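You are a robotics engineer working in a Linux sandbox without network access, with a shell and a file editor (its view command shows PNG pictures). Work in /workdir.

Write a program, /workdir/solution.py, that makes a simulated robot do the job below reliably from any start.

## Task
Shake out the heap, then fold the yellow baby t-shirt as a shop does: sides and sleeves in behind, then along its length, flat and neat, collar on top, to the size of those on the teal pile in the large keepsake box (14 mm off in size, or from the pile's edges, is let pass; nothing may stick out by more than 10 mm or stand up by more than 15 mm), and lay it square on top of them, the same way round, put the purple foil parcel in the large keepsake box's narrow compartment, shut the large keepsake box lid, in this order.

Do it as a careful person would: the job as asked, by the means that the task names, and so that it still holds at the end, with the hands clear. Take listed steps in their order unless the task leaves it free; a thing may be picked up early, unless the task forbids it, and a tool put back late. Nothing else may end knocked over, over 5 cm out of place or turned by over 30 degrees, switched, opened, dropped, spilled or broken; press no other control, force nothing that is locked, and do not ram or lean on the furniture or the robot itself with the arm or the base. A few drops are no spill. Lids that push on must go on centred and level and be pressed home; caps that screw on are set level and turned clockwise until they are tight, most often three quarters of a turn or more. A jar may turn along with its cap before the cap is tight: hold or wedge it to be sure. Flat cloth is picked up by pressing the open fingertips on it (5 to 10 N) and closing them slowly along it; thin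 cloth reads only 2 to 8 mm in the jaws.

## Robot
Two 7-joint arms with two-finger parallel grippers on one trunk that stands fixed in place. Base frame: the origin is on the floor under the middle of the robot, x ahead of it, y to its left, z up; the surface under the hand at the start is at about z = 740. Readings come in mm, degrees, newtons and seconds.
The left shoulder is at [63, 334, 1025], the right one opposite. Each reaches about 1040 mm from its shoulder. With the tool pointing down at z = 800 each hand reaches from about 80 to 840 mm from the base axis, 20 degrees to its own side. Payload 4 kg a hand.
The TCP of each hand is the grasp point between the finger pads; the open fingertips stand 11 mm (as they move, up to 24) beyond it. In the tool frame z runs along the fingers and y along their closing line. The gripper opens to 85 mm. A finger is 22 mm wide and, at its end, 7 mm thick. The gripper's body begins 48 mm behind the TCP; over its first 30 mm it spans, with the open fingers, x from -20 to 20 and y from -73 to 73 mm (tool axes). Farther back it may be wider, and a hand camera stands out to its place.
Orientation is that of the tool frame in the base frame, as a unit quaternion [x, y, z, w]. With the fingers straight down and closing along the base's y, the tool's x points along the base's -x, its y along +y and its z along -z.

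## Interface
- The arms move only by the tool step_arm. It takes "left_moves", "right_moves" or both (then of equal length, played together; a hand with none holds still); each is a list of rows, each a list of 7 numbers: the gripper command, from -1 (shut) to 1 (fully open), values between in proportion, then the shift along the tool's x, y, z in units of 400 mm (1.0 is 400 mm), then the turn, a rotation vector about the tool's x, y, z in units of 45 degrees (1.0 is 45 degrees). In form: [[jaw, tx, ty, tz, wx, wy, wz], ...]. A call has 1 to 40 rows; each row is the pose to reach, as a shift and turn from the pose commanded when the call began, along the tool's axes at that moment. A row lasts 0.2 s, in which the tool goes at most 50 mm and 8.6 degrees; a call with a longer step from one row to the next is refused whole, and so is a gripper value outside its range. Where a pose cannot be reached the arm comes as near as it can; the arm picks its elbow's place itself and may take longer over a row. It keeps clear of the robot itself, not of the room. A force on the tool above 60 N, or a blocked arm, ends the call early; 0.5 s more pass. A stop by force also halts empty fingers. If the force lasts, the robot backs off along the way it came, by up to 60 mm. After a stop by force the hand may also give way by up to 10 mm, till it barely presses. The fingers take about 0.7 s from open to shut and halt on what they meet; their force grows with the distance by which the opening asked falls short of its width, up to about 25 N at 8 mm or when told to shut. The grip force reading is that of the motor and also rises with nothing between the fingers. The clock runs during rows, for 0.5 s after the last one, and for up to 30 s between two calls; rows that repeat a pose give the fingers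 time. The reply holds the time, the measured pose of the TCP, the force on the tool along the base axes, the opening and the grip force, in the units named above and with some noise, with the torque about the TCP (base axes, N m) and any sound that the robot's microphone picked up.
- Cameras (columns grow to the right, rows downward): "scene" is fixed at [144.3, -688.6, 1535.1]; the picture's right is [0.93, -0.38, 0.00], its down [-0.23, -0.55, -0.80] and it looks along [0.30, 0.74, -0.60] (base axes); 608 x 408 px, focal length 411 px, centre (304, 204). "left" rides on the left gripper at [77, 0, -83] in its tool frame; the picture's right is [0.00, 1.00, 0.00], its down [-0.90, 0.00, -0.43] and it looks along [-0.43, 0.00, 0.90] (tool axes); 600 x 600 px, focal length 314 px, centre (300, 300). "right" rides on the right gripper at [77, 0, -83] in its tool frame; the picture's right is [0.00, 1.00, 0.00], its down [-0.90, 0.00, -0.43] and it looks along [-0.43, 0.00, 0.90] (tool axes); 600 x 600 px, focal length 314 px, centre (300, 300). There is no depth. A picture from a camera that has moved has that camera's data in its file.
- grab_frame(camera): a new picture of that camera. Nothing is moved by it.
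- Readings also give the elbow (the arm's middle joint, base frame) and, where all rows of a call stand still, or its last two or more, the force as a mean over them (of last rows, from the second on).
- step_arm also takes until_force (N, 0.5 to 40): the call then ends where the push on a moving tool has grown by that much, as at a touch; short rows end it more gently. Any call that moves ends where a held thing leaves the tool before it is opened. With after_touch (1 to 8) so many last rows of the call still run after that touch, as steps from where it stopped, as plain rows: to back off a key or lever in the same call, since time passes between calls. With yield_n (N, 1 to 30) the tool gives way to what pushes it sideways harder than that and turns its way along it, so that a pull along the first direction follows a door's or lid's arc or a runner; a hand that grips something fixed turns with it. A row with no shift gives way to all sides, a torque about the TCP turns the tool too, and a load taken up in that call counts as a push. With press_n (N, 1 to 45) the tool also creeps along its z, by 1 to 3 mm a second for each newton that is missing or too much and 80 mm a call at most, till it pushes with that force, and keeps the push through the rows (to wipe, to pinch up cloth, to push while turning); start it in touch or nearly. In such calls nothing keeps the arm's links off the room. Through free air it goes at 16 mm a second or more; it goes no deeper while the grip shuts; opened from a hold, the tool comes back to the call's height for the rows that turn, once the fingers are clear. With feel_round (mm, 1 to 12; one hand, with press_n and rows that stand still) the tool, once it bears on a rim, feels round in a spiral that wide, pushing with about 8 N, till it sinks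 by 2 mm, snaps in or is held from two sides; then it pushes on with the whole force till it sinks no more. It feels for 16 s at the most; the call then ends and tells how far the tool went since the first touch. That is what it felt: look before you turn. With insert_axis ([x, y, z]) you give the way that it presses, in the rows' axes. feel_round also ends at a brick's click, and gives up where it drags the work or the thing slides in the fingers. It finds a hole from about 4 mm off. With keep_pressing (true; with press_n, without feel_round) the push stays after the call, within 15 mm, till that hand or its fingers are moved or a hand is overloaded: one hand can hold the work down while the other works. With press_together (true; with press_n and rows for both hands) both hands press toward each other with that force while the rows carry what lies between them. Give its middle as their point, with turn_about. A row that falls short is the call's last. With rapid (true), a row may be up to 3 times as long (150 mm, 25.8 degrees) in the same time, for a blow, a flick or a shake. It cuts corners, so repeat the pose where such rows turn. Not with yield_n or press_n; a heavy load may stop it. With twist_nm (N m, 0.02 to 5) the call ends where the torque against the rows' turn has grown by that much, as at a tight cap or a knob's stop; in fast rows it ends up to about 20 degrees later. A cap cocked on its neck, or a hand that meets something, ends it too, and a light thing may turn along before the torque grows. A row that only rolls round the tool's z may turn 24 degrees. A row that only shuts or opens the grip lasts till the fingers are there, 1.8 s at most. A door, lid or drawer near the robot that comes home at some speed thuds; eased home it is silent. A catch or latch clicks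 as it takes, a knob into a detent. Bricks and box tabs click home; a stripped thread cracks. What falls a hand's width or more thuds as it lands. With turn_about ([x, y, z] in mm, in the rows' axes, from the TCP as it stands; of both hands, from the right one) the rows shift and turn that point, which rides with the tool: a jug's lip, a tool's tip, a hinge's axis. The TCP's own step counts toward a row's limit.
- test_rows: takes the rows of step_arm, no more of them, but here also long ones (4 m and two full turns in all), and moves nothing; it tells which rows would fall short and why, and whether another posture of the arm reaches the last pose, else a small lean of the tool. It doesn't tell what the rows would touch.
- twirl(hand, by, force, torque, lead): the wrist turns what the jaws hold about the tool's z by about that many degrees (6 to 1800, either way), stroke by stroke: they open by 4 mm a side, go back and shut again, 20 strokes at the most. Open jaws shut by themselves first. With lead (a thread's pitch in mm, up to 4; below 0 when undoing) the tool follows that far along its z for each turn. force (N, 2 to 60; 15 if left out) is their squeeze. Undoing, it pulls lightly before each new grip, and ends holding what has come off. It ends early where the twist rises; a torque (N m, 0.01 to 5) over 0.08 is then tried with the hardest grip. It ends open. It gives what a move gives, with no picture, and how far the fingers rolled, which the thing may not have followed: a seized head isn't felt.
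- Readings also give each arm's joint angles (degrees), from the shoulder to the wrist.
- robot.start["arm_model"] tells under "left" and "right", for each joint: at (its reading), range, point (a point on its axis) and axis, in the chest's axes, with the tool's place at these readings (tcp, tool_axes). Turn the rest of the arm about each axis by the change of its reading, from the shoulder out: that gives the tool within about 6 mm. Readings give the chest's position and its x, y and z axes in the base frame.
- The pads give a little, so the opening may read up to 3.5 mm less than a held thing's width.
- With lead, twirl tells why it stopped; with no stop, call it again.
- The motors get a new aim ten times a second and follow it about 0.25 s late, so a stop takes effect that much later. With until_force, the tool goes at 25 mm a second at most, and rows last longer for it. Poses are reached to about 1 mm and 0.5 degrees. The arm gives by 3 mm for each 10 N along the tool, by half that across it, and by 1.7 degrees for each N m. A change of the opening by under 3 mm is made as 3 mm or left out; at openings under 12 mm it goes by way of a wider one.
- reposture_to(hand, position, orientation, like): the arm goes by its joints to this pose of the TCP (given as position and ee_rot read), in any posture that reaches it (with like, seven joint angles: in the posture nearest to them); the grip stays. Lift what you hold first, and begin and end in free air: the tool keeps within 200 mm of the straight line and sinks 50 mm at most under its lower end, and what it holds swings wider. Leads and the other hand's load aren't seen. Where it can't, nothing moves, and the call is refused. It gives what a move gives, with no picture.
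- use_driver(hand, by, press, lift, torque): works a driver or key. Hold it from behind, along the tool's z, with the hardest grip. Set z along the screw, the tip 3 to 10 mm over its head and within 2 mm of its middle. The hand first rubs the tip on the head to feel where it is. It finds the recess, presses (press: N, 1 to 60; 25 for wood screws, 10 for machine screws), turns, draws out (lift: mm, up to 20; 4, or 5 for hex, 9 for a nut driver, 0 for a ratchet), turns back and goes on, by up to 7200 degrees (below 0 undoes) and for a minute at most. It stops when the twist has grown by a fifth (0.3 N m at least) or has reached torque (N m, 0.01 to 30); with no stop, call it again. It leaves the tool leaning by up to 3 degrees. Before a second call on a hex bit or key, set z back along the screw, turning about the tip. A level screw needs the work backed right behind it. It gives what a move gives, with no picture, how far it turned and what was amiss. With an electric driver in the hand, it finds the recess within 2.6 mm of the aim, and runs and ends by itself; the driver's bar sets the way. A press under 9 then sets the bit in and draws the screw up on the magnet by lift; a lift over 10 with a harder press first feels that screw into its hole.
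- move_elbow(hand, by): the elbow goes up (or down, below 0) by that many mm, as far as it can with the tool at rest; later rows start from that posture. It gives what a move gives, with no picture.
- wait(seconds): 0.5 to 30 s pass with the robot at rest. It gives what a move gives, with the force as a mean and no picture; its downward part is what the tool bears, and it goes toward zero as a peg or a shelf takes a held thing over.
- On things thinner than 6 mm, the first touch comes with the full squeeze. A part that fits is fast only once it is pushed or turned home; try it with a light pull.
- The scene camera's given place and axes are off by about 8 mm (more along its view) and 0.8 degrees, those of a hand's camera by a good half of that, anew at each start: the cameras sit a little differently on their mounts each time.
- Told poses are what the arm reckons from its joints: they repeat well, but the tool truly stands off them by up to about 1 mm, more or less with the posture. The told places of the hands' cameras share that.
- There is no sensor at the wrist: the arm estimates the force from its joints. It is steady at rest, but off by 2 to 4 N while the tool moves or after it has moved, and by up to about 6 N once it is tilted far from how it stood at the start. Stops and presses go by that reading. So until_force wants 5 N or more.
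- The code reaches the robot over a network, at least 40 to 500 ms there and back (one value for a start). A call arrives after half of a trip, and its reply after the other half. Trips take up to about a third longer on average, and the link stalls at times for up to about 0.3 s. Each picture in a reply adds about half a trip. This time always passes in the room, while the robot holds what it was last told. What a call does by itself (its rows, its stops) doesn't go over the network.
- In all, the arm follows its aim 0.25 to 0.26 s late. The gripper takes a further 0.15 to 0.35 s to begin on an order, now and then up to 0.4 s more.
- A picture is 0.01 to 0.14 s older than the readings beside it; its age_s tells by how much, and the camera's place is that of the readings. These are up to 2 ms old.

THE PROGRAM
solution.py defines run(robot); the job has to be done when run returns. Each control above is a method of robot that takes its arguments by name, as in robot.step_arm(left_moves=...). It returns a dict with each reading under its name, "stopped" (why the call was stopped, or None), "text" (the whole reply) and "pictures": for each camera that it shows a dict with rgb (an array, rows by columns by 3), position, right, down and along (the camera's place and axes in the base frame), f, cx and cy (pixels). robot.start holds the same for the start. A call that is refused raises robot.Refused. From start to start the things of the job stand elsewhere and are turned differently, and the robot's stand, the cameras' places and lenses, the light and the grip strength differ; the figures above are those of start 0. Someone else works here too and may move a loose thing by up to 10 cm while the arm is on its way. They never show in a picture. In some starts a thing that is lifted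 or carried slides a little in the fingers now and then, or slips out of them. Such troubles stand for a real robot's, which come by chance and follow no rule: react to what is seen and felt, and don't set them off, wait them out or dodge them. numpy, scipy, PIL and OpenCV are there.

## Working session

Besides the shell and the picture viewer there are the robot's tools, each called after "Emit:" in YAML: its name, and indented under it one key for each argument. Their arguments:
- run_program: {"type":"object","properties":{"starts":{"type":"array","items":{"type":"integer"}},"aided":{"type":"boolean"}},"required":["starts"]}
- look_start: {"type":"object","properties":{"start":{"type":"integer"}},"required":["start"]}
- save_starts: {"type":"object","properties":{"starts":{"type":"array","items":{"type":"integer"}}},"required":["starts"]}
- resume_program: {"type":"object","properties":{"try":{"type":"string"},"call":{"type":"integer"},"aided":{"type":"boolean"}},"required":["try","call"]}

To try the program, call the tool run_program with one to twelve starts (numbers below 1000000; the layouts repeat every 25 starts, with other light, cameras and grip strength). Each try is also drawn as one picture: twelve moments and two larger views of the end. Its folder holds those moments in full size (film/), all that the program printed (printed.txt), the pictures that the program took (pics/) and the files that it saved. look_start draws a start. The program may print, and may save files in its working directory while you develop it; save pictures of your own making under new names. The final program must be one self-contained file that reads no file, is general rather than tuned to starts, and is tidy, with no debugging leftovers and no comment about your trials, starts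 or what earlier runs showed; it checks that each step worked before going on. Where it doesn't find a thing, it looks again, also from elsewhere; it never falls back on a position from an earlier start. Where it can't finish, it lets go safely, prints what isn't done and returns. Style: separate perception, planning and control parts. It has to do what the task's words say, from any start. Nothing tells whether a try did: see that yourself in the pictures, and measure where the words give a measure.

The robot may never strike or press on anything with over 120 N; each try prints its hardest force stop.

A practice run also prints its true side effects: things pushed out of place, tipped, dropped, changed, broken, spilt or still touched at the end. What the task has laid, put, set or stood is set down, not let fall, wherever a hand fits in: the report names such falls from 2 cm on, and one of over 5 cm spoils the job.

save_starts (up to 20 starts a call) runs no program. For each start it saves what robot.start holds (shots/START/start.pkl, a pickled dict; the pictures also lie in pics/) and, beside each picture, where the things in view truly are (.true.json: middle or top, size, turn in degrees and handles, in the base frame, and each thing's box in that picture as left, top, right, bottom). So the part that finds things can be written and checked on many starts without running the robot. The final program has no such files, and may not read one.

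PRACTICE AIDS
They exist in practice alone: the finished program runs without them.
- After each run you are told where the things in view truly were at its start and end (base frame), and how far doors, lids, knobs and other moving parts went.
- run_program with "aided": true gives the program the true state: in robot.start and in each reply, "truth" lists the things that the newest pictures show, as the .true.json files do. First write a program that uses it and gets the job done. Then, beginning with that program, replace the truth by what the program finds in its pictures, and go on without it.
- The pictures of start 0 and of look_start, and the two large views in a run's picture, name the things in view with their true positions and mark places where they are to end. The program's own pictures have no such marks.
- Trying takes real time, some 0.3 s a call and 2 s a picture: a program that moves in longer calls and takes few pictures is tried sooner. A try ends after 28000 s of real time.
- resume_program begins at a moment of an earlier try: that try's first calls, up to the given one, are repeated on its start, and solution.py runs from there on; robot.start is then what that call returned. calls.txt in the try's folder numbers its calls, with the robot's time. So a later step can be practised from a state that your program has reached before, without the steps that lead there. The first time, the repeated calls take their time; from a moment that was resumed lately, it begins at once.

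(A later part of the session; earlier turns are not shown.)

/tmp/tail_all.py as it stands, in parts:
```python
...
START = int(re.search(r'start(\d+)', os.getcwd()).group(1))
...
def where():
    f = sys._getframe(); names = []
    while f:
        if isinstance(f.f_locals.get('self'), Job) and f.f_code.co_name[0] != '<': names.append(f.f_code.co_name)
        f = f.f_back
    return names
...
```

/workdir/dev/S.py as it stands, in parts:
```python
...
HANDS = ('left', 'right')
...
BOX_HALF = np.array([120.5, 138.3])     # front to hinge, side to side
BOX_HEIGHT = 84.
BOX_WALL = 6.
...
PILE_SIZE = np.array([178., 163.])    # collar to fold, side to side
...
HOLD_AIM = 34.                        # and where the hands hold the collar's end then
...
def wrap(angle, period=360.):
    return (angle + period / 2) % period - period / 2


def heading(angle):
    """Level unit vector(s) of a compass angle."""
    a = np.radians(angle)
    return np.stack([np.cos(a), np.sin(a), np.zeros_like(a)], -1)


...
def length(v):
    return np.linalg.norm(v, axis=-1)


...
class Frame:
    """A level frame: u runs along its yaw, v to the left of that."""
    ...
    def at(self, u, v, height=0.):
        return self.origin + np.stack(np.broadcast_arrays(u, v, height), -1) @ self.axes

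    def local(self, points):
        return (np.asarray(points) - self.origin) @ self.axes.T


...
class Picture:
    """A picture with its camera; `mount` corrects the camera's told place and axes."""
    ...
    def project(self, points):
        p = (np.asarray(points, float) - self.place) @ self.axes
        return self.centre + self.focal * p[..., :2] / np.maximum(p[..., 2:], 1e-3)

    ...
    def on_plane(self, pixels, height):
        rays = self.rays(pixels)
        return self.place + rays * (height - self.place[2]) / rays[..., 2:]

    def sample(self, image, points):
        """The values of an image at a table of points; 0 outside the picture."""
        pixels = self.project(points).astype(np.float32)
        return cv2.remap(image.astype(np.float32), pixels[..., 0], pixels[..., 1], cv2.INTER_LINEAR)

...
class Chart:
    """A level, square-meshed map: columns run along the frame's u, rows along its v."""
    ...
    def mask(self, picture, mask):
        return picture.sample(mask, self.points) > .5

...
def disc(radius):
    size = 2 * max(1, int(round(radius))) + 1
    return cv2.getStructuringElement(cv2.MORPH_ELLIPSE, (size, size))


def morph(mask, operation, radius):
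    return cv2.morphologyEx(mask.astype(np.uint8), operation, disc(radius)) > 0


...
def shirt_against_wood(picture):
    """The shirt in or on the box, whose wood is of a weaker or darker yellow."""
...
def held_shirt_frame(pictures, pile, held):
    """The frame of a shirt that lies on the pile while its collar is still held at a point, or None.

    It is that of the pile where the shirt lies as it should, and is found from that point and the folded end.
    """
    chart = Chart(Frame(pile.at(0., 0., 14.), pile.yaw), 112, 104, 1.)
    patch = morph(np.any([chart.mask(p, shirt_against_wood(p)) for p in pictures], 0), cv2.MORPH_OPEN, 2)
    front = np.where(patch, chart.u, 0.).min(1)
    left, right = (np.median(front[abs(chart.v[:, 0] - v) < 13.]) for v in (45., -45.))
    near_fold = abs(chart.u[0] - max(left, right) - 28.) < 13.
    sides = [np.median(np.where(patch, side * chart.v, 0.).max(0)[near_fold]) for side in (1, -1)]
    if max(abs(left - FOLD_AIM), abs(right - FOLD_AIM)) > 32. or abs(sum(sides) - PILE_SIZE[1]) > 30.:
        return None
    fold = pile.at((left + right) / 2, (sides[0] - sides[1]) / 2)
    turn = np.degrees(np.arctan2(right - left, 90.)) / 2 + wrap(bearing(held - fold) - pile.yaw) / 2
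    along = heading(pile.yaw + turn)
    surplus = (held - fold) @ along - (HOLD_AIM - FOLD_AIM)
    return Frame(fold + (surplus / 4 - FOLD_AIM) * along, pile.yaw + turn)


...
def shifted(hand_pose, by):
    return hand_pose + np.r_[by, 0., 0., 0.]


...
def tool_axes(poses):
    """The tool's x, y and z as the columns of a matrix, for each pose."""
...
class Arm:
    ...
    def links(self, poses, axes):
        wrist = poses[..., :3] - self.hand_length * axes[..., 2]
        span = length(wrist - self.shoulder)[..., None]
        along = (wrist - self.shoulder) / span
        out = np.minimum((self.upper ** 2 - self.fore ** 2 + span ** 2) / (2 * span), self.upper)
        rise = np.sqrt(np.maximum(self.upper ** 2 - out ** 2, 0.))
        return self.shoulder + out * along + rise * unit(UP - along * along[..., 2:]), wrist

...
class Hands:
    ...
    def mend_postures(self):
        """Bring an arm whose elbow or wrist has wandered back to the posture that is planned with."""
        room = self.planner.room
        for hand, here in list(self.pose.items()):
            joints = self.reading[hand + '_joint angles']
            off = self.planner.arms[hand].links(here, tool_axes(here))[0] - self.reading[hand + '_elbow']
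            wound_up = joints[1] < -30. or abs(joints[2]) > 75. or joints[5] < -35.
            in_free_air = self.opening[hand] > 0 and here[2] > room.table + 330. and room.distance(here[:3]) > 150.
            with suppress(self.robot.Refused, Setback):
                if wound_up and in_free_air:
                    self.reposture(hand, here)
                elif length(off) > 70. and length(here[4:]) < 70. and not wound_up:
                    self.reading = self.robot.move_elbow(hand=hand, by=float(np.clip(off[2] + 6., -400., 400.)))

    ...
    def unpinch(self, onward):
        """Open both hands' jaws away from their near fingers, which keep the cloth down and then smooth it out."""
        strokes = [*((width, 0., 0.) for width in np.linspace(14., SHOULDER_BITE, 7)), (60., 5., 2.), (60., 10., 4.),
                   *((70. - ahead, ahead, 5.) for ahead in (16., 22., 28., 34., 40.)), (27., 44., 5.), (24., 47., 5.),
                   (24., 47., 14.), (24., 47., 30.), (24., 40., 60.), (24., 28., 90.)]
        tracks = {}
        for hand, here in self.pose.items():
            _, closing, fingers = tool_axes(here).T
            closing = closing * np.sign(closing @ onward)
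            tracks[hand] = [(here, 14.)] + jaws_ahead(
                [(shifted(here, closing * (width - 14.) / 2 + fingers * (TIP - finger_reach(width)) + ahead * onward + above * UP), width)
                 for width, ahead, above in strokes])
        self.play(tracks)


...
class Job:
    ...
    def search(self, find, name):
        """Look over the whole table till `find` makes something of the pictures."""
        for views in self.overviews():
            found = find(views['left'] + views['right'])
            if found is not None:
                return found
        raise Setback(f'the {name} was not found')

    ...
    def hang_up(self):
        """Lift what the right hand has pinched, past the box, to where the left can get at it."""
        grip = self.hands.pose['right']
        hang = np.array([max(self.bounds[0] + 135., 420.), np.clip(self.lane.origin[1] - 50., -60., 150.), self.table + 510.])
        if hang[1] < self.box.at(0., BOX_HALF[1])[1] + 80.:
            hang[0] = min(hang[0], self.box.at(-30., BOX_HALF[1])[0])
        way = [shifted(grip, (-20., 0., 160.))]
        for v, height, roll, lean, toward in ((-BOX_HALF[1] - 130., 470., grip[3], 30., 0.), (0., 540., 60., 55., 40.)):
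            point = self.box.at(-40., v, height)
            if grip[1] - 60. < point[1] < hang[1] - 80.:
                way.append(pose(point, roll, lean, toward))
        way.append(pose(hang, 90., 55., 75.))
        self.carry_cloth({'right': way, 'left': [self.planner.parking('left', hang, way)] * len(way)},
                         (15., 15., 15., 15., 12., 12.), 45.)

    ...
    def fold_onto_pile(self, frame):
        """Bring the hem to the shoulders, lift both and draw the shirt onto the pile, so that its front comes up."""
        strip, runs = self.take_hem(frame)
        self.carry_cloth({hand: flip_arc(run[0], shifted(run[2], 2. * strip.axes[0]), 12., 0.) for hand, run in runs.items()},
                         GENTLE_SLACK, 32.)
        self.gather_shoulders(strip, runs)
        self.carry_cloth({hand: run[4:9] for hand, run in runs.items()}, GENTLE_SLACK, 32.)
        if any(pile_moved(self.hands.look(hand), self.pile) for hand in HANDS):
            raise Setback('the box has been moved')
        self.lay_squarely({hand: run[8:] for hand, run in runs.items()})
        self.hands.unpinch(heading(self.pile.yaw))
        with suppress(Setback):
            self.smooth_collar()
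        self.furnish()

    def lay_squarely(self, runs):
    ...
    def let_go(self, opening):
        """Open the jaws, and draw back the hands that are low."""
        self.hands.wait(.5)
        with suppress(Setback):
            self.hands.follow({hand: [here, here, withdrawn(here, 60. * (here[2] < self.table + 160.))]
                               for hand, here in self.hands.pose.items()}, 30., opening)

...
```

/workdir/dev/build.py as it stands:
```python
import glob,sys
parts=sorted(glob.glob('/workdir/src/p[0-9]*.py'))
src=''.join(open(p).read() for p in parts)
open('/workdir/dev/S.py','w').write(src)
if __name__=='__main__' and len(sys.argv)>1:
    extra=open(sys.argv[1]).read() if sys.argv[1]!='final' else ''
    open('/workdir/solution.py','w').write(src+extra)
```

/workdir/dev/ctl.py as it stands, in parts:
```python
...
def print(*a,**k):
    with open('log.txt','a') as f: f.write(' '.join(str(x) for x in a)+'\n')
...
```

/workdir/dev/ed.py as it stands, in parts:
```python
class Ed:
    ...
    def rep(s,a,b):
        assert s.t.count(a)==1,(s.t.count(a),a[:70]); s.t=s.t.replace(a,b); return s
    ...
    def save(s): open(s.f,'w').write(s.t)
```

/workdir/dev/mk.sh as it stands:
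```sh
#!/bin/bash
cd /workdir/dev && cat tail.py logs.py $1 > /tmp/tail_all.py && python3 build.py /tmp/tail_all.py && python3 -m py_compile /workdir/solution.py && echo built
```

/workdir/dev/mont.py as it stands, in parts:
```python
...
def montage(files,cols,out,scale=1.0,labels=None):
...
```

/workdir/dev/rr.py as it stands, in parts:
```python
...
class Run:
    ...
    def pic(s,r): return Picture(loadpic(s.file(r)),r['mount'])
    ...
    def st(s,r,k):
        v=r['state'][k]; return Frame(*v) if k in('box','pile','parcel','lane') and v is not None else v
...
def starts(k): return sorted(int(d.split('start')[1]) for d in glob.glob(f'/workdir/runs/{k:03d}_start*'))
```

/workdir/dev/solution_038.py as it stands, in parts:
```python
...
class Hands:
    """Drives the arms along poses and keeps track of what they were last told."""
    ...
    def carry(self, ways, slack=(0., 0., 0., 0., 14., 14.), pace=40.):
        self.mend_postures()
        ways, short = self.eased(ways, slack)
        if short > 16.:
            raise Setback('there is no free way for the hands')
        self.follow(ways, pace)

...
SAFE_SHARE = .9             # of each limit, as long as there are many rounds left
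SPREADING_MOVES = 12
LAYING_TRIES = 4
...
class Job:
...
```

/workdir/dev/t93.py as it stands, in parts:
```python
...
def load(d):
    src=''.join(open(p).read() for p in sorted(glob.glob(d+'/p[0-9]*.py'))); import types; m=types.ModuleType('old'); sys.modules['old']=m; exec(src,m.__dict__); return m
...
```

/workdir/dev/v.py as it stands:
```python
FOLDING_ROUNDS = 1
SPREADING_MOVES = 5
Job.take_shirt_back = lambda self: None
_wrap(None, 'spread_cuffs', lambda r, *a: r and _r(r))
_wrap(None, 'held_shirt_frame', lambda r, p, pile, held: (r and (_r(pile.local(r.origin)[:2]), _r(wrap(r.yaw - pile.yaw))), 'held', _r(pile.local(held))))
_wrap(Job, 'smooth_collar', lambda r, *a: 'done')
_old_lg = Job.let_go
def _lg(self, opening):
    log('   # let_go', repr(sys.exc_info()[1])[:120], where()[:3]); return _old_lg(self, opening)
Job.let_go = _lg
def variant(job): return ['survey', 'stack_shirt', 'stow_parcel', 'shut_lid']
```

View /workdir/view/a.png

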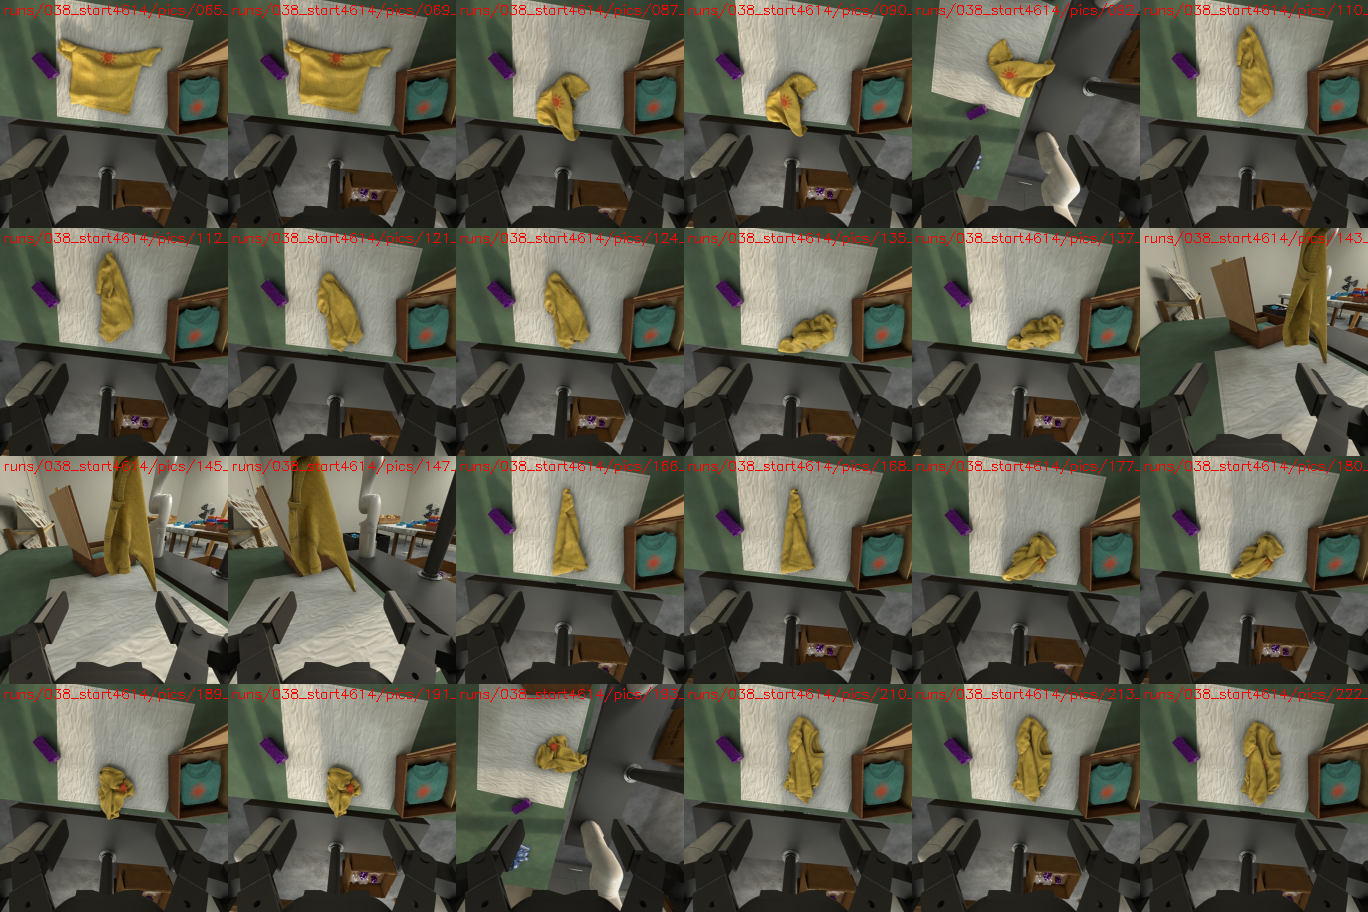

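```bash
cd /workdir/dev; python3 - <<'E'
c=[l.split() for l in open('../runs/038_start4614/calls.txt')]
t=0;out=[]
for k,T,_,n in c[54:420]:
    d=float(T)-t; t=float(T)
    out.append({'step_arm':'%.1f'%d,'grab_frame':'P','wait':'W(%s)'%k,'move_elbow':'e','reposture_to':'R'}[n])
print(' '.join(out).replace(' P',"'").replace(') W','+').replace(') ',')\n'))
E
cat > t102.py <<'E'
from rr import *
import S
D=pickle.load(open('/tmp/held_4611.pkl','rb')); ims=[]
def meas(pictures,pile,box):
    chart = Chart(Frame(pile.at(0., 0., 14.), pile.yaw), 112, 104, 1.)
    patch = morph(np.any([chart.mask(p, shirt_against_wood(p)) for p in pictures], 0), cv2.MORPH_OPEN, 2)
    front = np.where(patch, chart.u, 0.).min(1)
    left, right = (np.median(front[abs(chart.v[:, 0] - v) < 13.]) for v in (45., -45.))
    near_fold = abs(chart.u[0] - max(left, right) - 28.) < 13.
    sides = [np.median(np.where(patch, side * chart.v, 0.).max(0)[near_fold]) for side in (1, -1)]
    rim=box.at(0.,BOX_HALF[1]-BOX_WALL,BOX_HEIGHT); p=pictures[0]
    lim=pile.local(p.on_plane(p.project(rim),pile.origin[2]+14.))[1]
    c=pile.local(p.place); w=pile.local(rim); lim2=w[1]-(w[2]-14)*(c[1]-w[1])/(c[2]-w[2])
    return chart,patch,'front %.0f %.0f sides %.0f %.0f sum %.0f limit %.0f'%(left,right,*sides,sum(sides),lim2)
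for ps,pile,held,box in D:
    P=[Picture(*x) for x in ps]; pile=Frame(*pile); box=Frame(*box); chart,patch,txt=meas(P,pile,box); print(txt)
    for p in P:
        im=p.sample(p.rgb,chart.points).astype(np.uint8)[...,::-1].copy(); im[cv2.morphologyEx(patch.astype(np.uint8),cv2.MORPH_GRADIENT,disc(1))>0]=(255,0,0); ims.append(np.ascontiguousarray(im.transpose(1,0,2)[::-1,::-1]))
montage(ims,6,'../view/a.png',1.1)
for k in('036','037'):
  for n in starts(int(k)):
    R=Run(n,k); rs=[r for r in R.rec if r['where'][:1]==['lay_squarely']]
    for a,b in zip(rs[::2],rs[1::2]): print(n,meas([R.pic(a),R.pic(b)],R.st(a,'pile'),R.st(a,'box'))[2])
E
python3 t102.py
```

```text
125.0 8.8 1.8 W(58)
1.4 3.9 R R 2.1 W(64)
1.8 2.4' 1.1' 4.1' 3.8 e 9.0 4.3 W(76)
0.8 1.0 3.0 2.4 3.9 W(82)
2.2 4.2' 1.1' 3.5 10.1 2.4 W(91+(92)
1.8 3.1' 1.8' 7.4 e 4.4 5.6 W(102+(103)
1.8 5.0' 1.1' 4.7 6.1 7.1 6.0' 1.5' 1.2' 3.5 2.9 3.2 W(121)
1.6 e 3.6 e R 3.1 2.4 4.0 W(130)
2.2 3.7' 1.0' 4.1 4.2 2.9 W(139+(140)
2.6 3.0' 1.1 e' 4.6 9.1 4.3 W(150+(151)
2.6 3.4' 1.2' 3.5' 7.7 e 8.6 5.9 W(163)
0.8 1.0 3.1 2.6 4.7 W(169)
2.8 3.5 e' 1.1 e' 4.2 9.2 1.8 W(180+(181)
1.8 3.2' 1.1' 4.2 5.9 3.7 W(190+(191)
2.5 2.9' 1.1 e' 3.4' 4.6 9.4 4.5 W(203)
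1.5 1.0 3.2 2.2 3.9 W(209)
2.0 W(211+(212)
1.4 e 3.4' 1.9' 1.5' 3.5' 1.1 e' 3.6 9.0 1.6 W(229+(230)
2.3 3.4' 1.9 e' 3.6 4.4 3.3 W(240+(241)
1.8 4.0' 1.1' 3.7' 4.8 16.9 e 2.9 W(253+(254)
1.8 3.2 e' e 1.7 e' 3.5' 4.6 e 1.6 6.8 W(269+(270)
1.6 4.6' 1.1 e' 3.4' 4.5 5.6 2.4 W(282+(283)
2.6 3.6' 1.1 e' 3.7' 3.9 4.6 4.9 W(295+(296)
1.7 4.7' 1.1 e' 3.6 e' 4.7 4.0 1.7 W(309+(310)
2.6 3.4' 1.8' 4.2 8.9 3.8 W(319)
0.8 1.1 3.1 W(323)
1.8 3.4' 1.8 e' 3.6' 4.1 8.8 5.6 W(335)
0.8 1.0 2.8 2.4 4.1 W(341)
2.2 4.2' 1.8 e' 4.2 8.8 1.2 W(351+(352)
2.9 3.4' 1.8 e' 3.9 4.8 3.0 W(362+(363)
2.6 2.8' 1.1' 4.6 9.2 2.3 W(372+(373)
2.5 W(375+(376)
1.2 2.6' 1.2' 1.3' 3.5' 1.9 e' 4.7 1.6 7.0 W(392+(393)
2.5 4.7' 1.2 e' 4.0 1.4 5.5 W(403+(404)
1.8 4.7' 1.1 e' 4.1 1.2 6.2 W(414+(415)
1.8 4.8' 1.1'
front -92 -90 sides 63 104 sum 167 limit 73
front -89 -95 sides 72 104 sum 176 limit 69
front -88 -100 sides 70 86 sum 156 limit 66
4400 front -87 -74 sides 72 90 sum 162 limit 94
4400 front -86 -80 sides 75 85 sum 160 limit 94
4403 front -89 -86 sides 78 87 sum 165 limit 93
4403 front -86 -86 sides 81 86 sum 167 limit 93
4405 front -93 -87 sides 71 87 sum 158 limit 83
4405 front -86 -86 sides 76 86 sum 162 limit 81
4407 front -87 -76 sides 72 90 sum 162 limit 96
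4407 front -86 -82 sides 74 92 sum 166 limit 96
4407 front -85 -82 sides 79 86 sum 165 limit 95
4408 front -104 -87 sides 79 99 sum 178 limit 114
4408 front -88 -80 sides 83 94 sum 177 limit 115
4409 front -97 -96 sides 71 82 sum 153 limit 93
4409 front -89 -85 sides 75 78 sum 153 limit 93
4409 front -81 -81 sides 74 78 sum 152 limit 93
4412 front -87 -98 sides 89 79 sum 168 limit 93
4412 front -83 -86 sides 87 85 sum 172 limit 92
4414 front -109 -95 sides 72 87 sum 159 limit 119
4414 front -93 -90 sides 77 82 sum 159 limit 119
4414 front -84 -84 sides 81 77 sum 158 limit 119
4419 front -91 -90 sides 80 77 sum 157 limit 90
4419 front -87 -85 sides 77 78 sum 155 limit 90
4424 front -94 -85 sides 73 83 sum 156 limit 93
4424 front -88 -81 sides 76 81 sum 157 limit 93
4500 front -87 -81 sides 82 85 sum 167 limit 88
4501 front -81 -83 sides 84 84 sum 168 limit 92
4502 front -86 -85 sides 75 92 sum 167 limit 93
4502 front -89 -91 sides 82 85 sum 167 limit 92
4505 front -75 -72 sides 77 87 sum 164 limit 81
4505 front -82 -83 sides 80 95 sum 175 limit 81
4505 front -82 -86 sides 86 87 sum 173 limit 80
4507 front -80 -67 sides 67 86 sum 153 limit 94
4507 front -86 -79 sides 72 83 sum 155 limit 94
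4508 front -80 -82 sides 82 82 sum 164 limit 115
4510 front -87 -86 sides 81 83 sum 164 limit 93
4512 front -82 -92 sides 81 75 sum 156 limit 94
4512 front -86 -92 sides 79 77 sum 156 limit 94
4516 front -92 -103 sides 99 76 sum 175 limit 87
4516 front -92 -95 sides 85 88 sum 173 limit 87
4519 front -89 -86 sides 84 88 sum 172 limit 86
4523 front -85 -72 sides 76 91 sum 167 limit 94
4523 front -86 -81 sides 76 89 sum 165 limit 95
```

View /workdir/view/a.png

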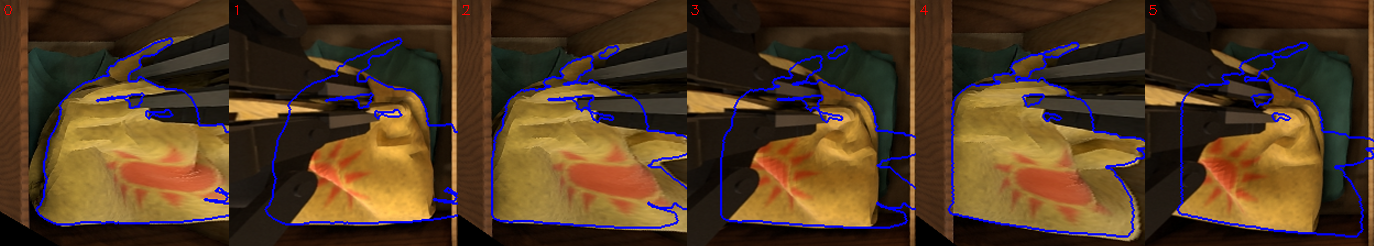

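```bash
cd /workdir/dev; cat ed.py | head -20; cat > e300.py <<'E'
from ed import *
Ed(1).rep('''    It is that of the pile where the shirt lies as it should, and is found from that point and the folded end.
    """
    chart = Chart(Frame(pile.at(0., 0., 14.), pile.yaw), 112, 104, 1.)
    patch = morph(np.any([chart.mask(p, shirt_against_wood(p)) for p in pictures], 0), cv2.MORPH_OPEN, 2)
''','''    It is that of the pile where the shirt lies as it should, and is found from that point and the folded end.
    A camera that looks in flatly from the left is trusted with its own half only, whose edge the box's wall hides.
    """
    chart = Chart(Frame(pile.at(0., 0., 14.), pile.yaw), 112, 104, 1.)
    flat_views = [aside > above for _, aside, above in pile.local([p.place for p in pictures])]
    halves = [chart.mask(p, shirt_against_wood(p)) & ~(flat & (chart.v < 0)) for p, flat in zip(pictures, flat_views)]
    patch = morph(np.any(halves, 0), cv2.MORPH_OPEN, 2)
''').rep('''near_fold]) for side in (1, -1)]
''','''near_fold]) for side in (1, -1)]
    if any(flat_views):
        sides[0] = max(sides[0], PILE_SIZE[1] - sides[1])
''').save()
Ed(4).rep('''        self.hands.unpinch(heading(self.pile.yaw))
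''','''        try:
            self.hands.unpinch(heading(self.pile.yaw))
        except Setback:
            self.let_go(24.)
''').rep('''        way = [shifted(grip, (-20., 0., 160.))]''','''        way = [shifted(grip, (max(300. - grip[0], -20.), 0., 160.))]''').save()
Ed(3).rep('''            off = self.planner.arms[hand].links(here, tool_axes(here))[0] - self.reading[hand + '_elbow']
''','''            off = self.planner.arms[hand].links(here, tool_axes(here))[0] - self.reading[hand + '_elbow']
            astray = length(off) > 70.
''').rep('''                if wound_up and in_free_air:''','''                if in_free_air and (wound_up or astray and abs(joints[2]) > 60.):''').rep('''                elif length(off) > 70. and length''','''                elif astray and length''').rep('(24., 40., 60.), (24., 28., 90.)','(24., 40., 60.), (24., 18., 90.)').save()
E
python3 e300.py; diff -r ../src src_038 | grep -c '^[<>]'; cat > t103.py <<'E'
from rr import *
import S,importlib.util
sp=importlib.util.spec_from_file_location('old','solution_038.py'); O=importlib.util.module_from_spec(sp); sys.modules['old']=O; sp.loader.exec_module(O)
def f(r,pile): return r and '%5.1f %5.1f %5.1f'%(*pile.local(r.origin)[:2],wrap(r.yaw-pile.yaw))
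for ps,pile,held,box in pickle.load(open('/tmp/held_4611.pkl','rb')):
    P=[Picture(*x) for x in ps]; pile=Frame(*pile); print(4611,f(O.held_shirt_frame(P,pile,held),pile),'|',f(held_shirt_frame(P,pile,held),pile))
for k in('036','037'):
  for n in starts(int(k)):
    R=Run(n,k); rs=[r for r in R.rec if r['where'][:1]==['lay_squarely']]
    for a,b in zip(rs[::2],rs[1::2]):
        P=[R.pic(a),R.pic(b)]; pile=R.st(a,'pile'); c=pile.local(P[0].place)
        if c[1]>.85*c[2]:
            held=pile.at(HOLD_AIM,pile.local(np.mean([a['pose'][h][:3] for h in HANDS],0))[1],17.)
            print(n,c.round(),f(O.held_shirt_frame(P,pile,held),pile),'|',f(held_shirt_frame(P,pile,held),pile))
E
python3 t103.py; grep -h " move 0" ../runs/03[4-7]_*/log.txt -c | tr '\n' ' '; python3 - <<'E'
import glob,re
for f in sorted(glob.glob('/workdir/runs/03[4-7]_*/log.txt')):
    k=0
    for l in open(f):
        m=re.search(r' move 0 (\w)\[\s*(\S+)\s+(\S+)\s+(\S+).* w([\d.]+) el(\d+) q\[(.*?)\]',l)
        if m and int(m[6])>70 and 60<abs(int(m[7].split()[2]))<=75 and float(m[4])>1070 and float(m[5])>10: k+=1
    if k: print(f[14:27],k,end='; ')
E
```

```text
class Ed:
    def __init__(s,k):
        import glob; s.f=glob.glob(f'/workdir/src/p{k}_*.py')[0]; s.t=open(s.f).read()
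    def rep(s,a,b):
        assert s.t.count(a)==1,(s.t.count(a),a[:70]); s.t=s.t.replace(a,b); return s
    def fn(s,name,new):
        """replace a def/class (any indent) by new text"""
        import re
        m=re.search(r'^( *)(def|class) '+name+r'\b',s.t,re.M); ind=m[1]
        e=re.search(r'\n\n+(?= {0,%d}\S)'%len(ind),s.t[m.start():]); end=m.start()+e.start() if e else len(s.t)-1
        new=new.strip('\n')
        if not new: s.t=s.t[:m.start()]+s.t[m.start()+e.end():] if e else s.t[:m.start()].rstrip()+'\n'
        else: s.t=s.t[:m.start()]+new+s.t[end:]
        return s
    def save(s): open(s.f,'w').write(s.t)
23
4611  -0.8 -12.1   5.3 |  -0.0   2.3   1.2
4611  -1.0 -10.7   3.3 |  -0.5   8.7  -2.4
4611  -2.2  -6.2   1.1 |  -1.8  16.7  -5.5
4405 [ 21. 161. 134.]  -0.1  -2.1   3.8 |  -0.1  -0.5   3.2
4405 [ 26. 164. 129.]   3.0  -2.7   1.5 |   3.0   0.1   0.4
4419 [ 19. 146. 159.]  -0.4   1.5  -0.0 |  -0.4   1.5  -0.0
4419 [ 26. 144. 159.]   3.0   0.2   0.5 |   3.0   0.2   0.5
4500 [ 12. 146. 146.]   4.4   2.0   2.3 |   4.4   2.0   2.3
4505 [  9. 159. 122.]  12.3  -1.6   2.3 |  12.3  -1.6   2.3
4505 [  7. 160. 123.]   5.6  -4.7   1.8 |   6.0  -0.4   0.7
4505 [ 10. 164. 122.]   4.5  -0.2   0.2 |   6.0   6.7  -0.5
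4516 [ 27. 146. 142.]  -6.0   1.9  -6.0 |  -4.3   5.9  -5.4
4516 [ 18. 147. 142.]  -2.6  -2.5  -0.6 |  -1.5   1.3  -0.5
4519 [ 13. 154. 144.]   1.9   0.2   1.4 |   1.9   0.2   1.4
13 4 4 4 10 6 11 14 16 8 8 16 12 9 7 23 8 7 17 14 9 15 2 7 8 12 7 7 5 5 6 18 6 8 3 14 10 8 9 8 9 11 6 4 16 10 6 3 035_start4314 8; 037_start4508 2; 037_start4514 8; 
```

```bash
cd /workdir/dev; cp v.py v2.py; python3 - <<'E'
import re
old=open('solution_038.py').read()
def meth(name):
    m=re.search(r'^    def '+name+r'\b.*?\n\n(?=    def )',old,re.S|re.M); return '\n'.join(l[4:] for l in m[0].split('\n'))
t=open('v.py').read().replace('SPREADING_MOVES = 5','SPREADING_MOVES = 12')
t+=meth('mend_postures')+meth('hang_up')+'''
if START == 4614: Hands.mend_postures, Job.hang_up = mend_postures, hang_up
class TimeUp(BaseException): pass
_op = Hands.play
def _play(self, *a, **k):
    if self.robot.t > 470. or time.time() - self.robot.t0 > 2500.: raise TimeUp
    return _op(self, *a, **k)
Hands.play = _play
_orun = run
def run(robot):
    try: _orun(robot)
    except TimeUp: print('time cap')
'''
open('v2.py','w').write(t)
E
./mk.sh v2.py; (timeout 100 python3 dry.py stack_shirt 14 > /tmp/d14 2>&1 &) ; timeout 100 python3 dry.py stack_shirt 11; sleep 2; cat /tmp/d14; ./mk.sh v2.py
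```

```text
built
   view [[[62, 303], [32, 268], [-12, 217]], [[513, 349], [528, 306], [546, 254]]]
The shirt lies on the pile: 175 by 160 mm, 30 mm high, +2 and +0 mm off its middle.
11 lane [340. -42. 740.] 0.0 boxleft -272 yaw 1 parcel [183. 283.] calls 118 t 368 cpu 17 drift 73 
built
```

Emit:
run_program:
  starts: [4614,4714,4739,4764,4611,4711,4736,4705,4716,4708,4724,4700]
  aided: true

```text
start 4614: the program ran to its end; ended at 423 s after 176 calls; force stops 0; side effects: none; picture: runs/039_start4614/film.png
truly, at the start (base frame, mm): yellow baby t-shirt middle [399.0, -679.0, 772.0], its own corners (two of the hem, then the upper outer ends) [[377.0, -616.0, 742.0], [382.0, -659.0, 742.0], [332.0, -744.0, 745.0], [498.0, -666.0, 741.0]], the middle of its top edge [424.0, -767.0, 749.0], 24% lying open; purple foil parcel middle [423.0, 278.0, 758.0], turned 43.0 degrees; large keepsake box's narrow compartment top [415.0, -444.0, 782.0], turned -74.0 degrees; large keepsake box lid middle [538.0, -304.0, 942.0], turned to 102.0 degrees (shut 0.0, open 102.0)
truly, at the end (base frame, mm): purple foil parcel middle [416.0, -440.0, 800.0], turned 17.0 degrees; large keepsake box lid middle [387.0, -348.0, 834.0], turned to -0.0 degrees (shut 0.0, open 102.0); large keepsake box middle [387.0, -348.0, 782.0], turned -74.0 degrees
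truly, parts that move: large keepsake box lid turns from 0 (shut) to 102 (open) degrees: 102 at the start, -0 to 102 on the way, -0 at the end
The shirt lies on the pile: 166 by 162 mm, 30 mm high, -5 and +4 mm off its middle.
stack []

start 4714: the program ran to its end; ended at 441 s after 159 calls; force stops 0; side effects: baby parcel is still touched; picture: runs/039_start4714/film.png
truly, at the start (base frame, mm): yellow baby t-shirt middle [399.0, -679.0, 772.0], its own corners (two of the hem, then the upper outer ends) [[377.0, -616.0, 742.0], [382.0, -659.0, 742.0], [332.0, -744.0, 745.0], [498.0, -666.0, 741.0]], the middle of its top edge [424.0, -767.0, 749.0], 24% lying open; purple foil parcel middle [423.0, 278.0, 758.0], turned 43.0 degrees; large keepsake box's narrow compartment top [415.0, -444.0, 782.0], turned -74.0 degrees; large keepsake box lid middle [538.0, -304.0, 942.0], turned to 102.0 degrees (shut 0.0, open 102.0); large keepsake box middle [387.0, -347.0, 782.0], turned -74.0 degrees; folded teal t-shirt middle [376.0, -317.0, 774.0], turned -74.0 degrees
truly, at the end (base frame, mm): yellow baby t-shirt middle [362.0, -318.0, 796.0], its own corners (two of the hem, then the upper outer ends) [[432.0, -292.0, 806.0], [440.0, -309.0, 803.0], [344.0, -299.0, 802.0], [358.0, -332.0, 792.0]], the middle of its top edge [450.0, -303.0, 805.0], 27% lying open; purple foil parcel middle [415.0, -442.0, 880.0], turned 16.0 degrees; large keepsake box's narrow compartment top [415.0, -444.0, 782.0], turned -74.0 degrees; large keepsake box lid middle [538.0, -304.0, 942.0], turned to 102.0 degrees (shut 0.0, open 102.0); large keepsake box middle [387.0, -347.0, 782.0], turned -74.0 degrees; folded teal t-shirt middle [376.0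, -317.0, 774.0], turned -74.0 degrees; folded teal t-shirt middle [380.0, -311.0, 754.0], turned -74.0 degrees
truly, parts that move: large keepsake box lid turns from 0 (shut) to 102 (open) degrees: 102 at the start, 102 to 102 on the way, 102 at the end
The shirt lies on the pile: 169 by 168 mm, 32 mm high, -2 and +2 mm off its middle.
stack []
time cap

start 4739: the program ran to its end; ended at 442 s after 171 calls; force stops 0; side effects: none; picture: runs/039_start4739/film.png
truly, at the start (base frame, mm): yellow baby t-shirt middle [399.0, -679.0, 772.0], its own corners (two of the hem, then the upper outer ends) [[378.0, -616.0, 742.0], [382.0, -658.0, 742.0], [332.0, -744.0, 745.0], [498.0, -666.0, 741.0]], the middle of its top edge [424.0, -767.0, 749.0], 24% lying open; purple foil parcel middle [423.0, 278.0, 758.0], turned 43.0 degrees; large keepsake box's narrow compartment top [416.0, -444.0, 782.0], turned -74.0 degrees; large keepsake box lid middle [538.0, -304.0, 942.0], turned to 102.0 degrees (shut 0.0, open 102.0); large keepsake box middle [388.0, -347.0, 782.0], turned -74.0 degrees; folded teal t-shirt middle [376.0, -317.0, 774.0], turned -74.0 degrees; folded teal t-shirt middle [381.0, -311.0, 754.0], turned -74.0 degrees
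truly, at the end (base frame, mm): purple foil parcel middle [414.0, -443.0, 800.0], turned 16.0 degrees; large keepsake box lid middle [387.0, -348.0, 834.0], turned to -0.0 degrees (shut 0.0, open 102.0); large keepsake box middle [388.0, -348.0, 782.0], turned -74.0 degrees
truly, parts that move: large keepsake box lid turns from 0 (shut) to 102 (open) degrees: 102 at the start, -0 to 102 on the way, -0 at the end
The shirt lies on the pile: 168 by 158 mm, 32 mm high, -8 and +4 mm off its middle.
stack []

start 4764: the program ran to its end; ended at 280 s after 106 calls; force stops 0; side effects: none; picture: runs/039_start4764/film.png
truly, at the start (base frame, mm): yellow baby t-shirt middle [399.0, -679.0, 772.0], its own corners (two of the hem, then the upper outer ends) [[378.0, -616.0, 742.0], [382.0, -658.0, 742.0], [332.0, -744.0, 745.0], [498.0, -666.0, 741.0]], the middle of its top edge [424.0, -767.0, 749.0], 24% lying open; purple foil parcel middle [423.0, 278.0, 758.0], turned 43.0 degrees; large keepsake box's narrow compartment top [416.0, -444.0, 782.0], turned -74.0 degrees; large keepsake box lid middle [538.0, -304.0, 942.0], turned to 102.0 degrees (shut 0.0, open 102.0); folded teal t-shirt middle [376.0, -317.0, 774.0], turned -74.0 degrees
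truly, at the end (base frame, mm): yellow baby t-shirt middle [413.0, 47.0, 746.0], its own corners (two of the hem, then the upper outer ends) [[578.0, 165.0, 752.0], [577.0, 32.0, 753.0], [362.0, 62.0, 760.0], [359.0, 174.0, 741.0]], the middle of its top edge [253.0, 8.0, 742.0], 72% lying open; purple foil parcel middle [413.0, -444.0, 800.0], turned 16.0 degrees; large keepsake box lid middle [387.0, -349.0, 834.0], turned to -0.0 degrees (shut 0.0, open 102.0); large keepsake box middle [387.0, -349.0, 782.0], turned -74.0 degrees
truly, parts that move: large keepsake box lid turns from 0 (shut) to 102 (open) degrees: 102 at the start, -0 to 102 on the way, -0 at the end
Folding anew, as a move ended early: out of reach.
FAILED stack_shirt Setback('the shirt could not be folded')

start 4611: the program ran to its end; ended at 441 s after 174 calls; force stops 0; side effects: none; picture: runs/039_start4611/film.png
truly, at the start (base frame, mm): yellow baby t-shirt middle [557.0, -712.0, 772.0], its own corners (two of the hem, then the upper outer ends) [[515.0, -661.0, 742.0], [534.0, -699.0, 742.0], [518.0, -797.0, 745.0], [645.0, -663.0, 741.0]], the middle of its top edge [613.0, -785.0, 749.0], 25% lying open; purple foil parcel middle [523.0, 241.0, 758.0], turned 82.0 degrees; large keepsake box's narrow compartment top [584.0, -512.0, 782.0], turned -89.0 degrees; large keepsake box lid middle [738.0, -407.0, 942.0], turned to 102.0 degrees (shut 0.0, open 102.0)
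truly, at the end (base frame, mm): purple foil parcel middle [581.0, -510.0, 800.0], turned 1.0 degrees; large keepsake box lid middle [580.0, -411.0, 834.0], turned to -0.0 degrees (shut 0.0, open 102.0); large keepsake box middle [581.0, -411.0, 782.0], turned -89.0 degrees
truly, parts that move: large keepsake box lid turns from 0 (shut) to 102 (open) degrees: 102 at the start, -0 to 102 on the way, -0 at the end
The shirt lies on the pile: 168 by 165 mm, 27 mm high, -9 and -2 mm off its middle.
stack []

start 4711: the program ran to its end; ended at 432 s after 172 calls; force stops 0; side effects: baby box lid is still touched; picture: runs/039_start4711/film.png
truly, at the start (base frame, mm): yellow baby t-shirt middle [557.0, -712.0, 772.0], its own corners (two of the hem, then the upper outer ends) [[515.0, -661.0, 742.0], [534.0, -698.0, 742.0], [518.0, -796.0, 745.0], [645.0, -663.0, 741.0]], the middle of its top edge [613.0, -784.0, 749.0], 25% lying open; purple foil parcel middle [523.0, 241.0, 758.0], turned 82.0 degrees; large keepsake box's narrow compartment top [584.0, -511.0, 782.0], turned -89.0 degrees; large keepsake box lid middle [738.0, -407.0, 942.0], turned to 102.0 degrees (shut 0.0, open 102.0)
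truly, at the end (base frame, mm): yellow baby t-shirt middle [558.0, -380.0, 795.0], its own corners (two of the hem, then the upper outer ends) [[641.0, -351.0, 796.0], [637.0, -392.0, 796.0], [555.0, -345.0, 798.0], [539.0, -417.0, 795.0]], the middle of its top edge [652.0, -377.0, 799.0], 27% lying open; purple foil parcel middle [582.0, -511.0, 800.0], turned 1.0 degrees; large keepsake box lid middle [585.0, -411.0, 858.0], turned to 11.3 degrees (shut 0.0, open 102.0); large keepsake box middle [582.0, -411.0, 782.0], turned -89.0 degrees
truly, parts that move: large keepsake box lid turns from 0 (shut) to 102 (open) degrees: 102 at the start, 11.3 to 102 on the way, 11.3 at the end
The shirt lies on the pile: 172 by 163 mm, 32 mm high, -5 and +0 mm off its middle.
stack []
time cap

start 4736: the program ran to its end; ended at 435 s after 162 calls; force stops 0; side effects: none; picture: runs/039_start4736/film.png
truly, at the start (base frame, mm): yellow baby t-shirt middle [557.0, -712.0, 772.0], its own corners (two of the hem, then the upper outer ends) [[515.0, -661.0, 742.0], [534.0, -698.0, 742.0], [518.0, -796.0, 745.0], [645.0, -663.0, 741.0]], the middle of its top edge [613.0, -784.0, 749.0], 25% lying open; purple foil parcel middle [523.0, 241.0, 758.0], turned 82.0 degrees; large keepsake box's narrow compartment top [584.0, -511.0, 782.0], turned -89.0 degrees; large keepsake box lid middle [738.0, -407.0, 942.0], turned to 102.0 degrees (shut 0.0, open 102.0)
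truly, at the end (base frame, mm): purple foil parcel middle [585.0, -510.0, 800.0], turned 1.0 degrees; large keepsake box lid middle [581.0, -411.0, 834.0], turned to -0.0 degrees (shut 0.0, open 102.0); large keepsake box middle [582.0, -411.0, 782.0], turned -89.0 degrees
truly, parts that move: large keepsake box lid turns from 0 (shut) to 102 (open) degrees: 102 at the start, -0 to 102 on the way, -0 at the end
The shirt lies on the pile: 171 by 151 mm, 32 mm high, -8 and -0 mm off its middle.
stack []

start 4705: the program ran to its end; ended at 442 s after 176 calls; force stops 0; side effects: none; picture: runs/039_start4705/film.png
truly, at the start (base frame, mm): yellow baby t-shirt middle [561.0, -514.0, 772.0], its own corners (two of the hem, then the upper outer ends) [[551.0, -449.0, 742.0], [548.0, -491.0, 742.0], [484.0, -567.0, 745.0], [661.0, -517.0, 741.0]], the middle of its top edge [571.0, -605.0, 749.0], 25% lying open; purple foil parcel middle [465.0, 485.0, 758.0], turned 50.0 degrees; large keepsake box's narrow compartment top [577.0, -266.0, 782.0], turned -63.0 degrees; large keepsake box lid middle [669.0, -104.0, 942.0], turned to 102.0 degrees (shut 0.0, open 102.0)
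truly, at the end (base frame, mm): purple foil parcel middle [574.0, -266.0, 800.0], turned 27.0 degrees; large keepsake box lid middle [530.0, -178.0, 834.0], turned to -0.0 degrees (shut 0.0, open 102.0); large keepsake box middle [531.0, -178.0, 782.0], turned -63.0 degrees
truly, parts that move: large keepsake box lid turns from 0 (shut) to 102 (open) degrees: 102 at the start, -0 to 102 on the way, -0 at the end
The shirt lies on the pile: 170 by 160 mm, 32 mm high, +3 and +1 mm off its middle.
stack []

start 4716: the program ran to its end; ended at 434 s after 179 calls; force stops 0; side effects: none; picture: runs/039_start4716/film.png
truly, at the start (base frame, mm): yellow baby t-shirt middle [347.0, -197.0, 772.0], its own corners (two of the hem, then the upper outer ends) [[297.0, -154.0, 742.0], [322.0, -188.0, 742.0], [322.0, -287.0, 745.0], [425.0, -136.0, 741.0]], the middle of its top edge [413.0, -260.0, 749.0], 25% lying open; purple foil parcel middle [375.0, 815.0, 758.0], turned -73.0 degrees; large keepsake box's narrow compartment top [435.0, 45.0, 782.0], turned -88.0 degrees; large keepsake box lid middle [588.0, 151.0, 942.0], turned to 102.0 degrees (shut 0.0, open 102.0)
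truly, at the end (base frame, mm): yellow baby t-shirt middle [409.0, 172.0, 795.0], its own corners (two of the hem, then the upper outer ends) [[489.0, 186.0, 794.0], [495.0, 151.0, 794.0], [385.0, 190.0, 798.0], [403.0, 140.0, 793.0]], the middle of its top edge [494.0, 178.0, 795.0], 27% lying open; purple foil parcel middle [433.0, 46.0, 800.0], turned 2.0 degrees; large keepsake box lid middle [431.0, 145.0, 834.0], turned to -0.0 degrees (shut 0.0, open 102.0); folded teal t-shirt middle [427.0, 176.0, 774.0], turned -88.0 degrees; large keepsake box middle [432.0, 145.0, 782.0], turned -88.0 degrees; folded teal t-shirt middle [434.0, 177.0, 754.0], turned -88.0 degrees
truly, parts that move: large keepsake box lid turns from 0 (shut) to 102 (open) degrees: 102 at the start, -0 to 102 on the way, -0 at the end
The shirt lies on the pile: 168 by 162 mm, 32 mm high, -7 and -7 mm off its middle.
stack []

start 4708: the program ran to its end; ended at 472 s after 158 calls; force stops 0; side effects: none; picture: runs/039_start4708/film.png
truly, at the start (base frame, mm): yellow baby t-shirt middle [477.0, -741.0, 772.0], its own corners (two of the hem, then the upper outer ends) [[439.0, -686.0, 742.0], [455.0, -725.0, 742.0], [430.0, -822.0, 745.0], [568.0, -700.0, 741.0]], the middle of its top edge [525.0, -818.0, 749.0], 24% lying open; purple foil parcel middle [462.0, 224.0, 758.0], turned 38.0 degrees; large keepsake box's narrow compartment top [543.0, -525.0, 782.0], turned -76.0 degrees; large keepsake box lid middle [670.0, -388.0, 942.0], turned to 102.0 degrees (shut 0.0, open 102.0)
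truly, at the end (base frame, mm): yellow baby t-shirt middle [494.0, -397.0, 796.0], its own corners (two of the hem, then the upper outer ends) [[574.0, -366.0, 794.0], [557.0, -400.0, 800.0], [480.0, -383.0, 796.0], [463.0, -412.0, 790.0]], the middle of its top edge [579.0, -374.0, 794.0], 28% lying open; purple foil parcel middle [542.0, -525.0, 800.0], turned 14.0 degrees; large keepsake box lid middle [518.0, -428.0, 834.0], turned to -0.0 degrees (shut 0.0, open 102.0); large keepsake box middle [518.0, -428.0, 782.0], turned -76.0 degrees
truly, parts that move: large keepsake box lid turns from 0 (shut) to 102 (open) degrees: 102 at the start, -0 to 102 on the way, -0 at the end
The shirt lies on the pile: 169 by 177 mm, 32 mm high, +2 and +6 mm off its middle.
stack ['overhang']
time cap

start 4724: the program ran to its end; ended at 415 s after 147 calls; force stops 0; side effects: baby tee is still touched; picture: runs/039_start4724/film.png
truly, at the start (base frame, mm): yellow baby t-shirt middle [495.0, -427.0, 772.0], its own corners (two of the hem, then the upper outer ends) [[461.0, -370.0, 742.0], [475.0, -410.0, 742.0], [443.0, -504.0, 745.0], [589.0, -393.0, 741.0]], the middle of its top edge [538.0, -508.0, 749.0], 24% lying open; purple foil parcel middle [445.0, 520.0, 758.0], turned 162.0 degrees; large keepsake box's narrow compartment top [519.0, -205.0, 782.0], turned -85.0 degrees; large keepsake box lid middle [666.0, -90.0, 942.0], turned to 102.0 degrees (shut 0.0, open 102.0)
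truly, at the end (base frame, mm): yellow baby t-shirt middle [479.0, -74.0, 806.0], its own corners (two of the hem, then the upper outer ends) [[524.0, -52.0, 850.0], [531.0, -85.0, 848.0], [465.0, -41.0, 798.0], [490.0, -127.0, 794.0]], the middle of its top edge [513.0, -51.0, 845.0], 20% lying open; purple foil parcel middle [445.0, 520.0, 758.0], turned 162.0 degrees; large keepsake box's narrow compartment top [519.0, -205.0, 782.0], turned -85.0 degrees; large keepsake box lid middle [666.0, -90.0, 942.0], turned to 102.0 degrees (shut 0.0, open 102.0); large keepsake box middle [510.0, -104.0, 782.0], turned -85.0 degrees; folded teal t-shirt middle [505.0, -72.0, 774.0], turned -85.0 degrees; folded teal t-shirt middle [511.0, -69.0, 754.0], turned -86.0 degrees
truly, parts that move: large keepsake box lid turns from 0 (shut) to 102 (open) degrees: 102 at the start, 102 to 102 on the way, 102 at the end
time cap

start 4700: the program ran to its end; ended at 420 s after 176 calls; force stops 0; side effects: none; picture: runs/039_start4700/film.png
truly, at the start (base frame, mm): yellow baby t-shirt middle [531.0, -338.0, 772.0], its own corners (two of the hem, then the upper outer ends) [[483.0, -292.0, 742.0], [507.0, -327.0, 742.0], [501.0, -426.0, 745.0], [613.0, -281.0, 741.0]], the middle of its top edge [594.0, -405.0, 749.0], 25% lying open; purple foil parcel middle [548.0, 708.0, 758.0], turned 36.0 degrees; large keepsake box's narrow compartment top [505.0, -117.0, 782.0], turned -94.0 degrees; large keepsake box lid middle [668.0, -27.0, 942.0], turned to 102.0 degrees (shut 0.0, open 102.0); folded teal t-shirt middle [511.0, 16.0, 774.0], turned -94.0 degrees
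truly, at the end (base frame, mm): yellow baby t-shirt middle [506.0, 12.0, 795.0], its own corners (two of the hem, then the upper outer ends) [[594.0, 18.0, 802.0], [586.0, -24.0, 794.0], [483.0, 43.0, 798.0], [481.0, -5.0, 789.0]], the middle of its top edge [589.0, 24.0, 804.0], 29% lying open; purple foil parcel middle [508.0, -116.0, 800.0], turned -4.0 degrees; large keepsake box lid middle [511.0, -17.0, 834.0], turned to -0.0 degrees (shut 0.0, open 102.0); folded teal t-shirt middle [511.0, 15.0, 774.0], turned -94.0 degrees; large keepsake box middle [511.0, -17.0, 782.0], turned -94.0 degrees; folded teal t-shirt middle [515.0, 12.0, 754.0], turned -94.0 degrees
truly, parts that move: large keepsake box lid turns from 0 (shut) to 102 (open) degrees: 102 at the start, -0 to 102 on the way, -0 at the end
The shirt lies on the pile: 172 by 171 mm, 27 mm high, +11 and -4 mm off its middle.
stack []
```

```bash
cd /workdir; cp dev/solution_038.py solution.py; cat /tmp/d14
```

```text
   view [[[529, 287], [523, 337], [517, 385]], [[513, 338], [539, 301], [573, 254]]]
The shirt lies on the pile: 175 by 160 mm, 30 mm high, +2 and +0 mm off its middle.
14 lane [205.  -4. 740.] 8.0 boxleft -214 yaw 16 parcel [255. 249.] calls 118 t 377 cpu 20 drift 546 
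     60 take_cloth<turn_over<fold_side {'room': 6}
     108 pat<neaten_stack<stack_shirt {'reach': ('right', 11, array([ 425., -333.,  859.]), array([ 136.,  -94.,   56.,  121., -105., -116.,  174.]))}
     114 pat<neaten_stack<stack_shirt {'reach': ('right', 11, array([ 425., -333.,  859.]), array([ 136.,  -94.,   56.,  121., -105., -116.,  174.]))}
```

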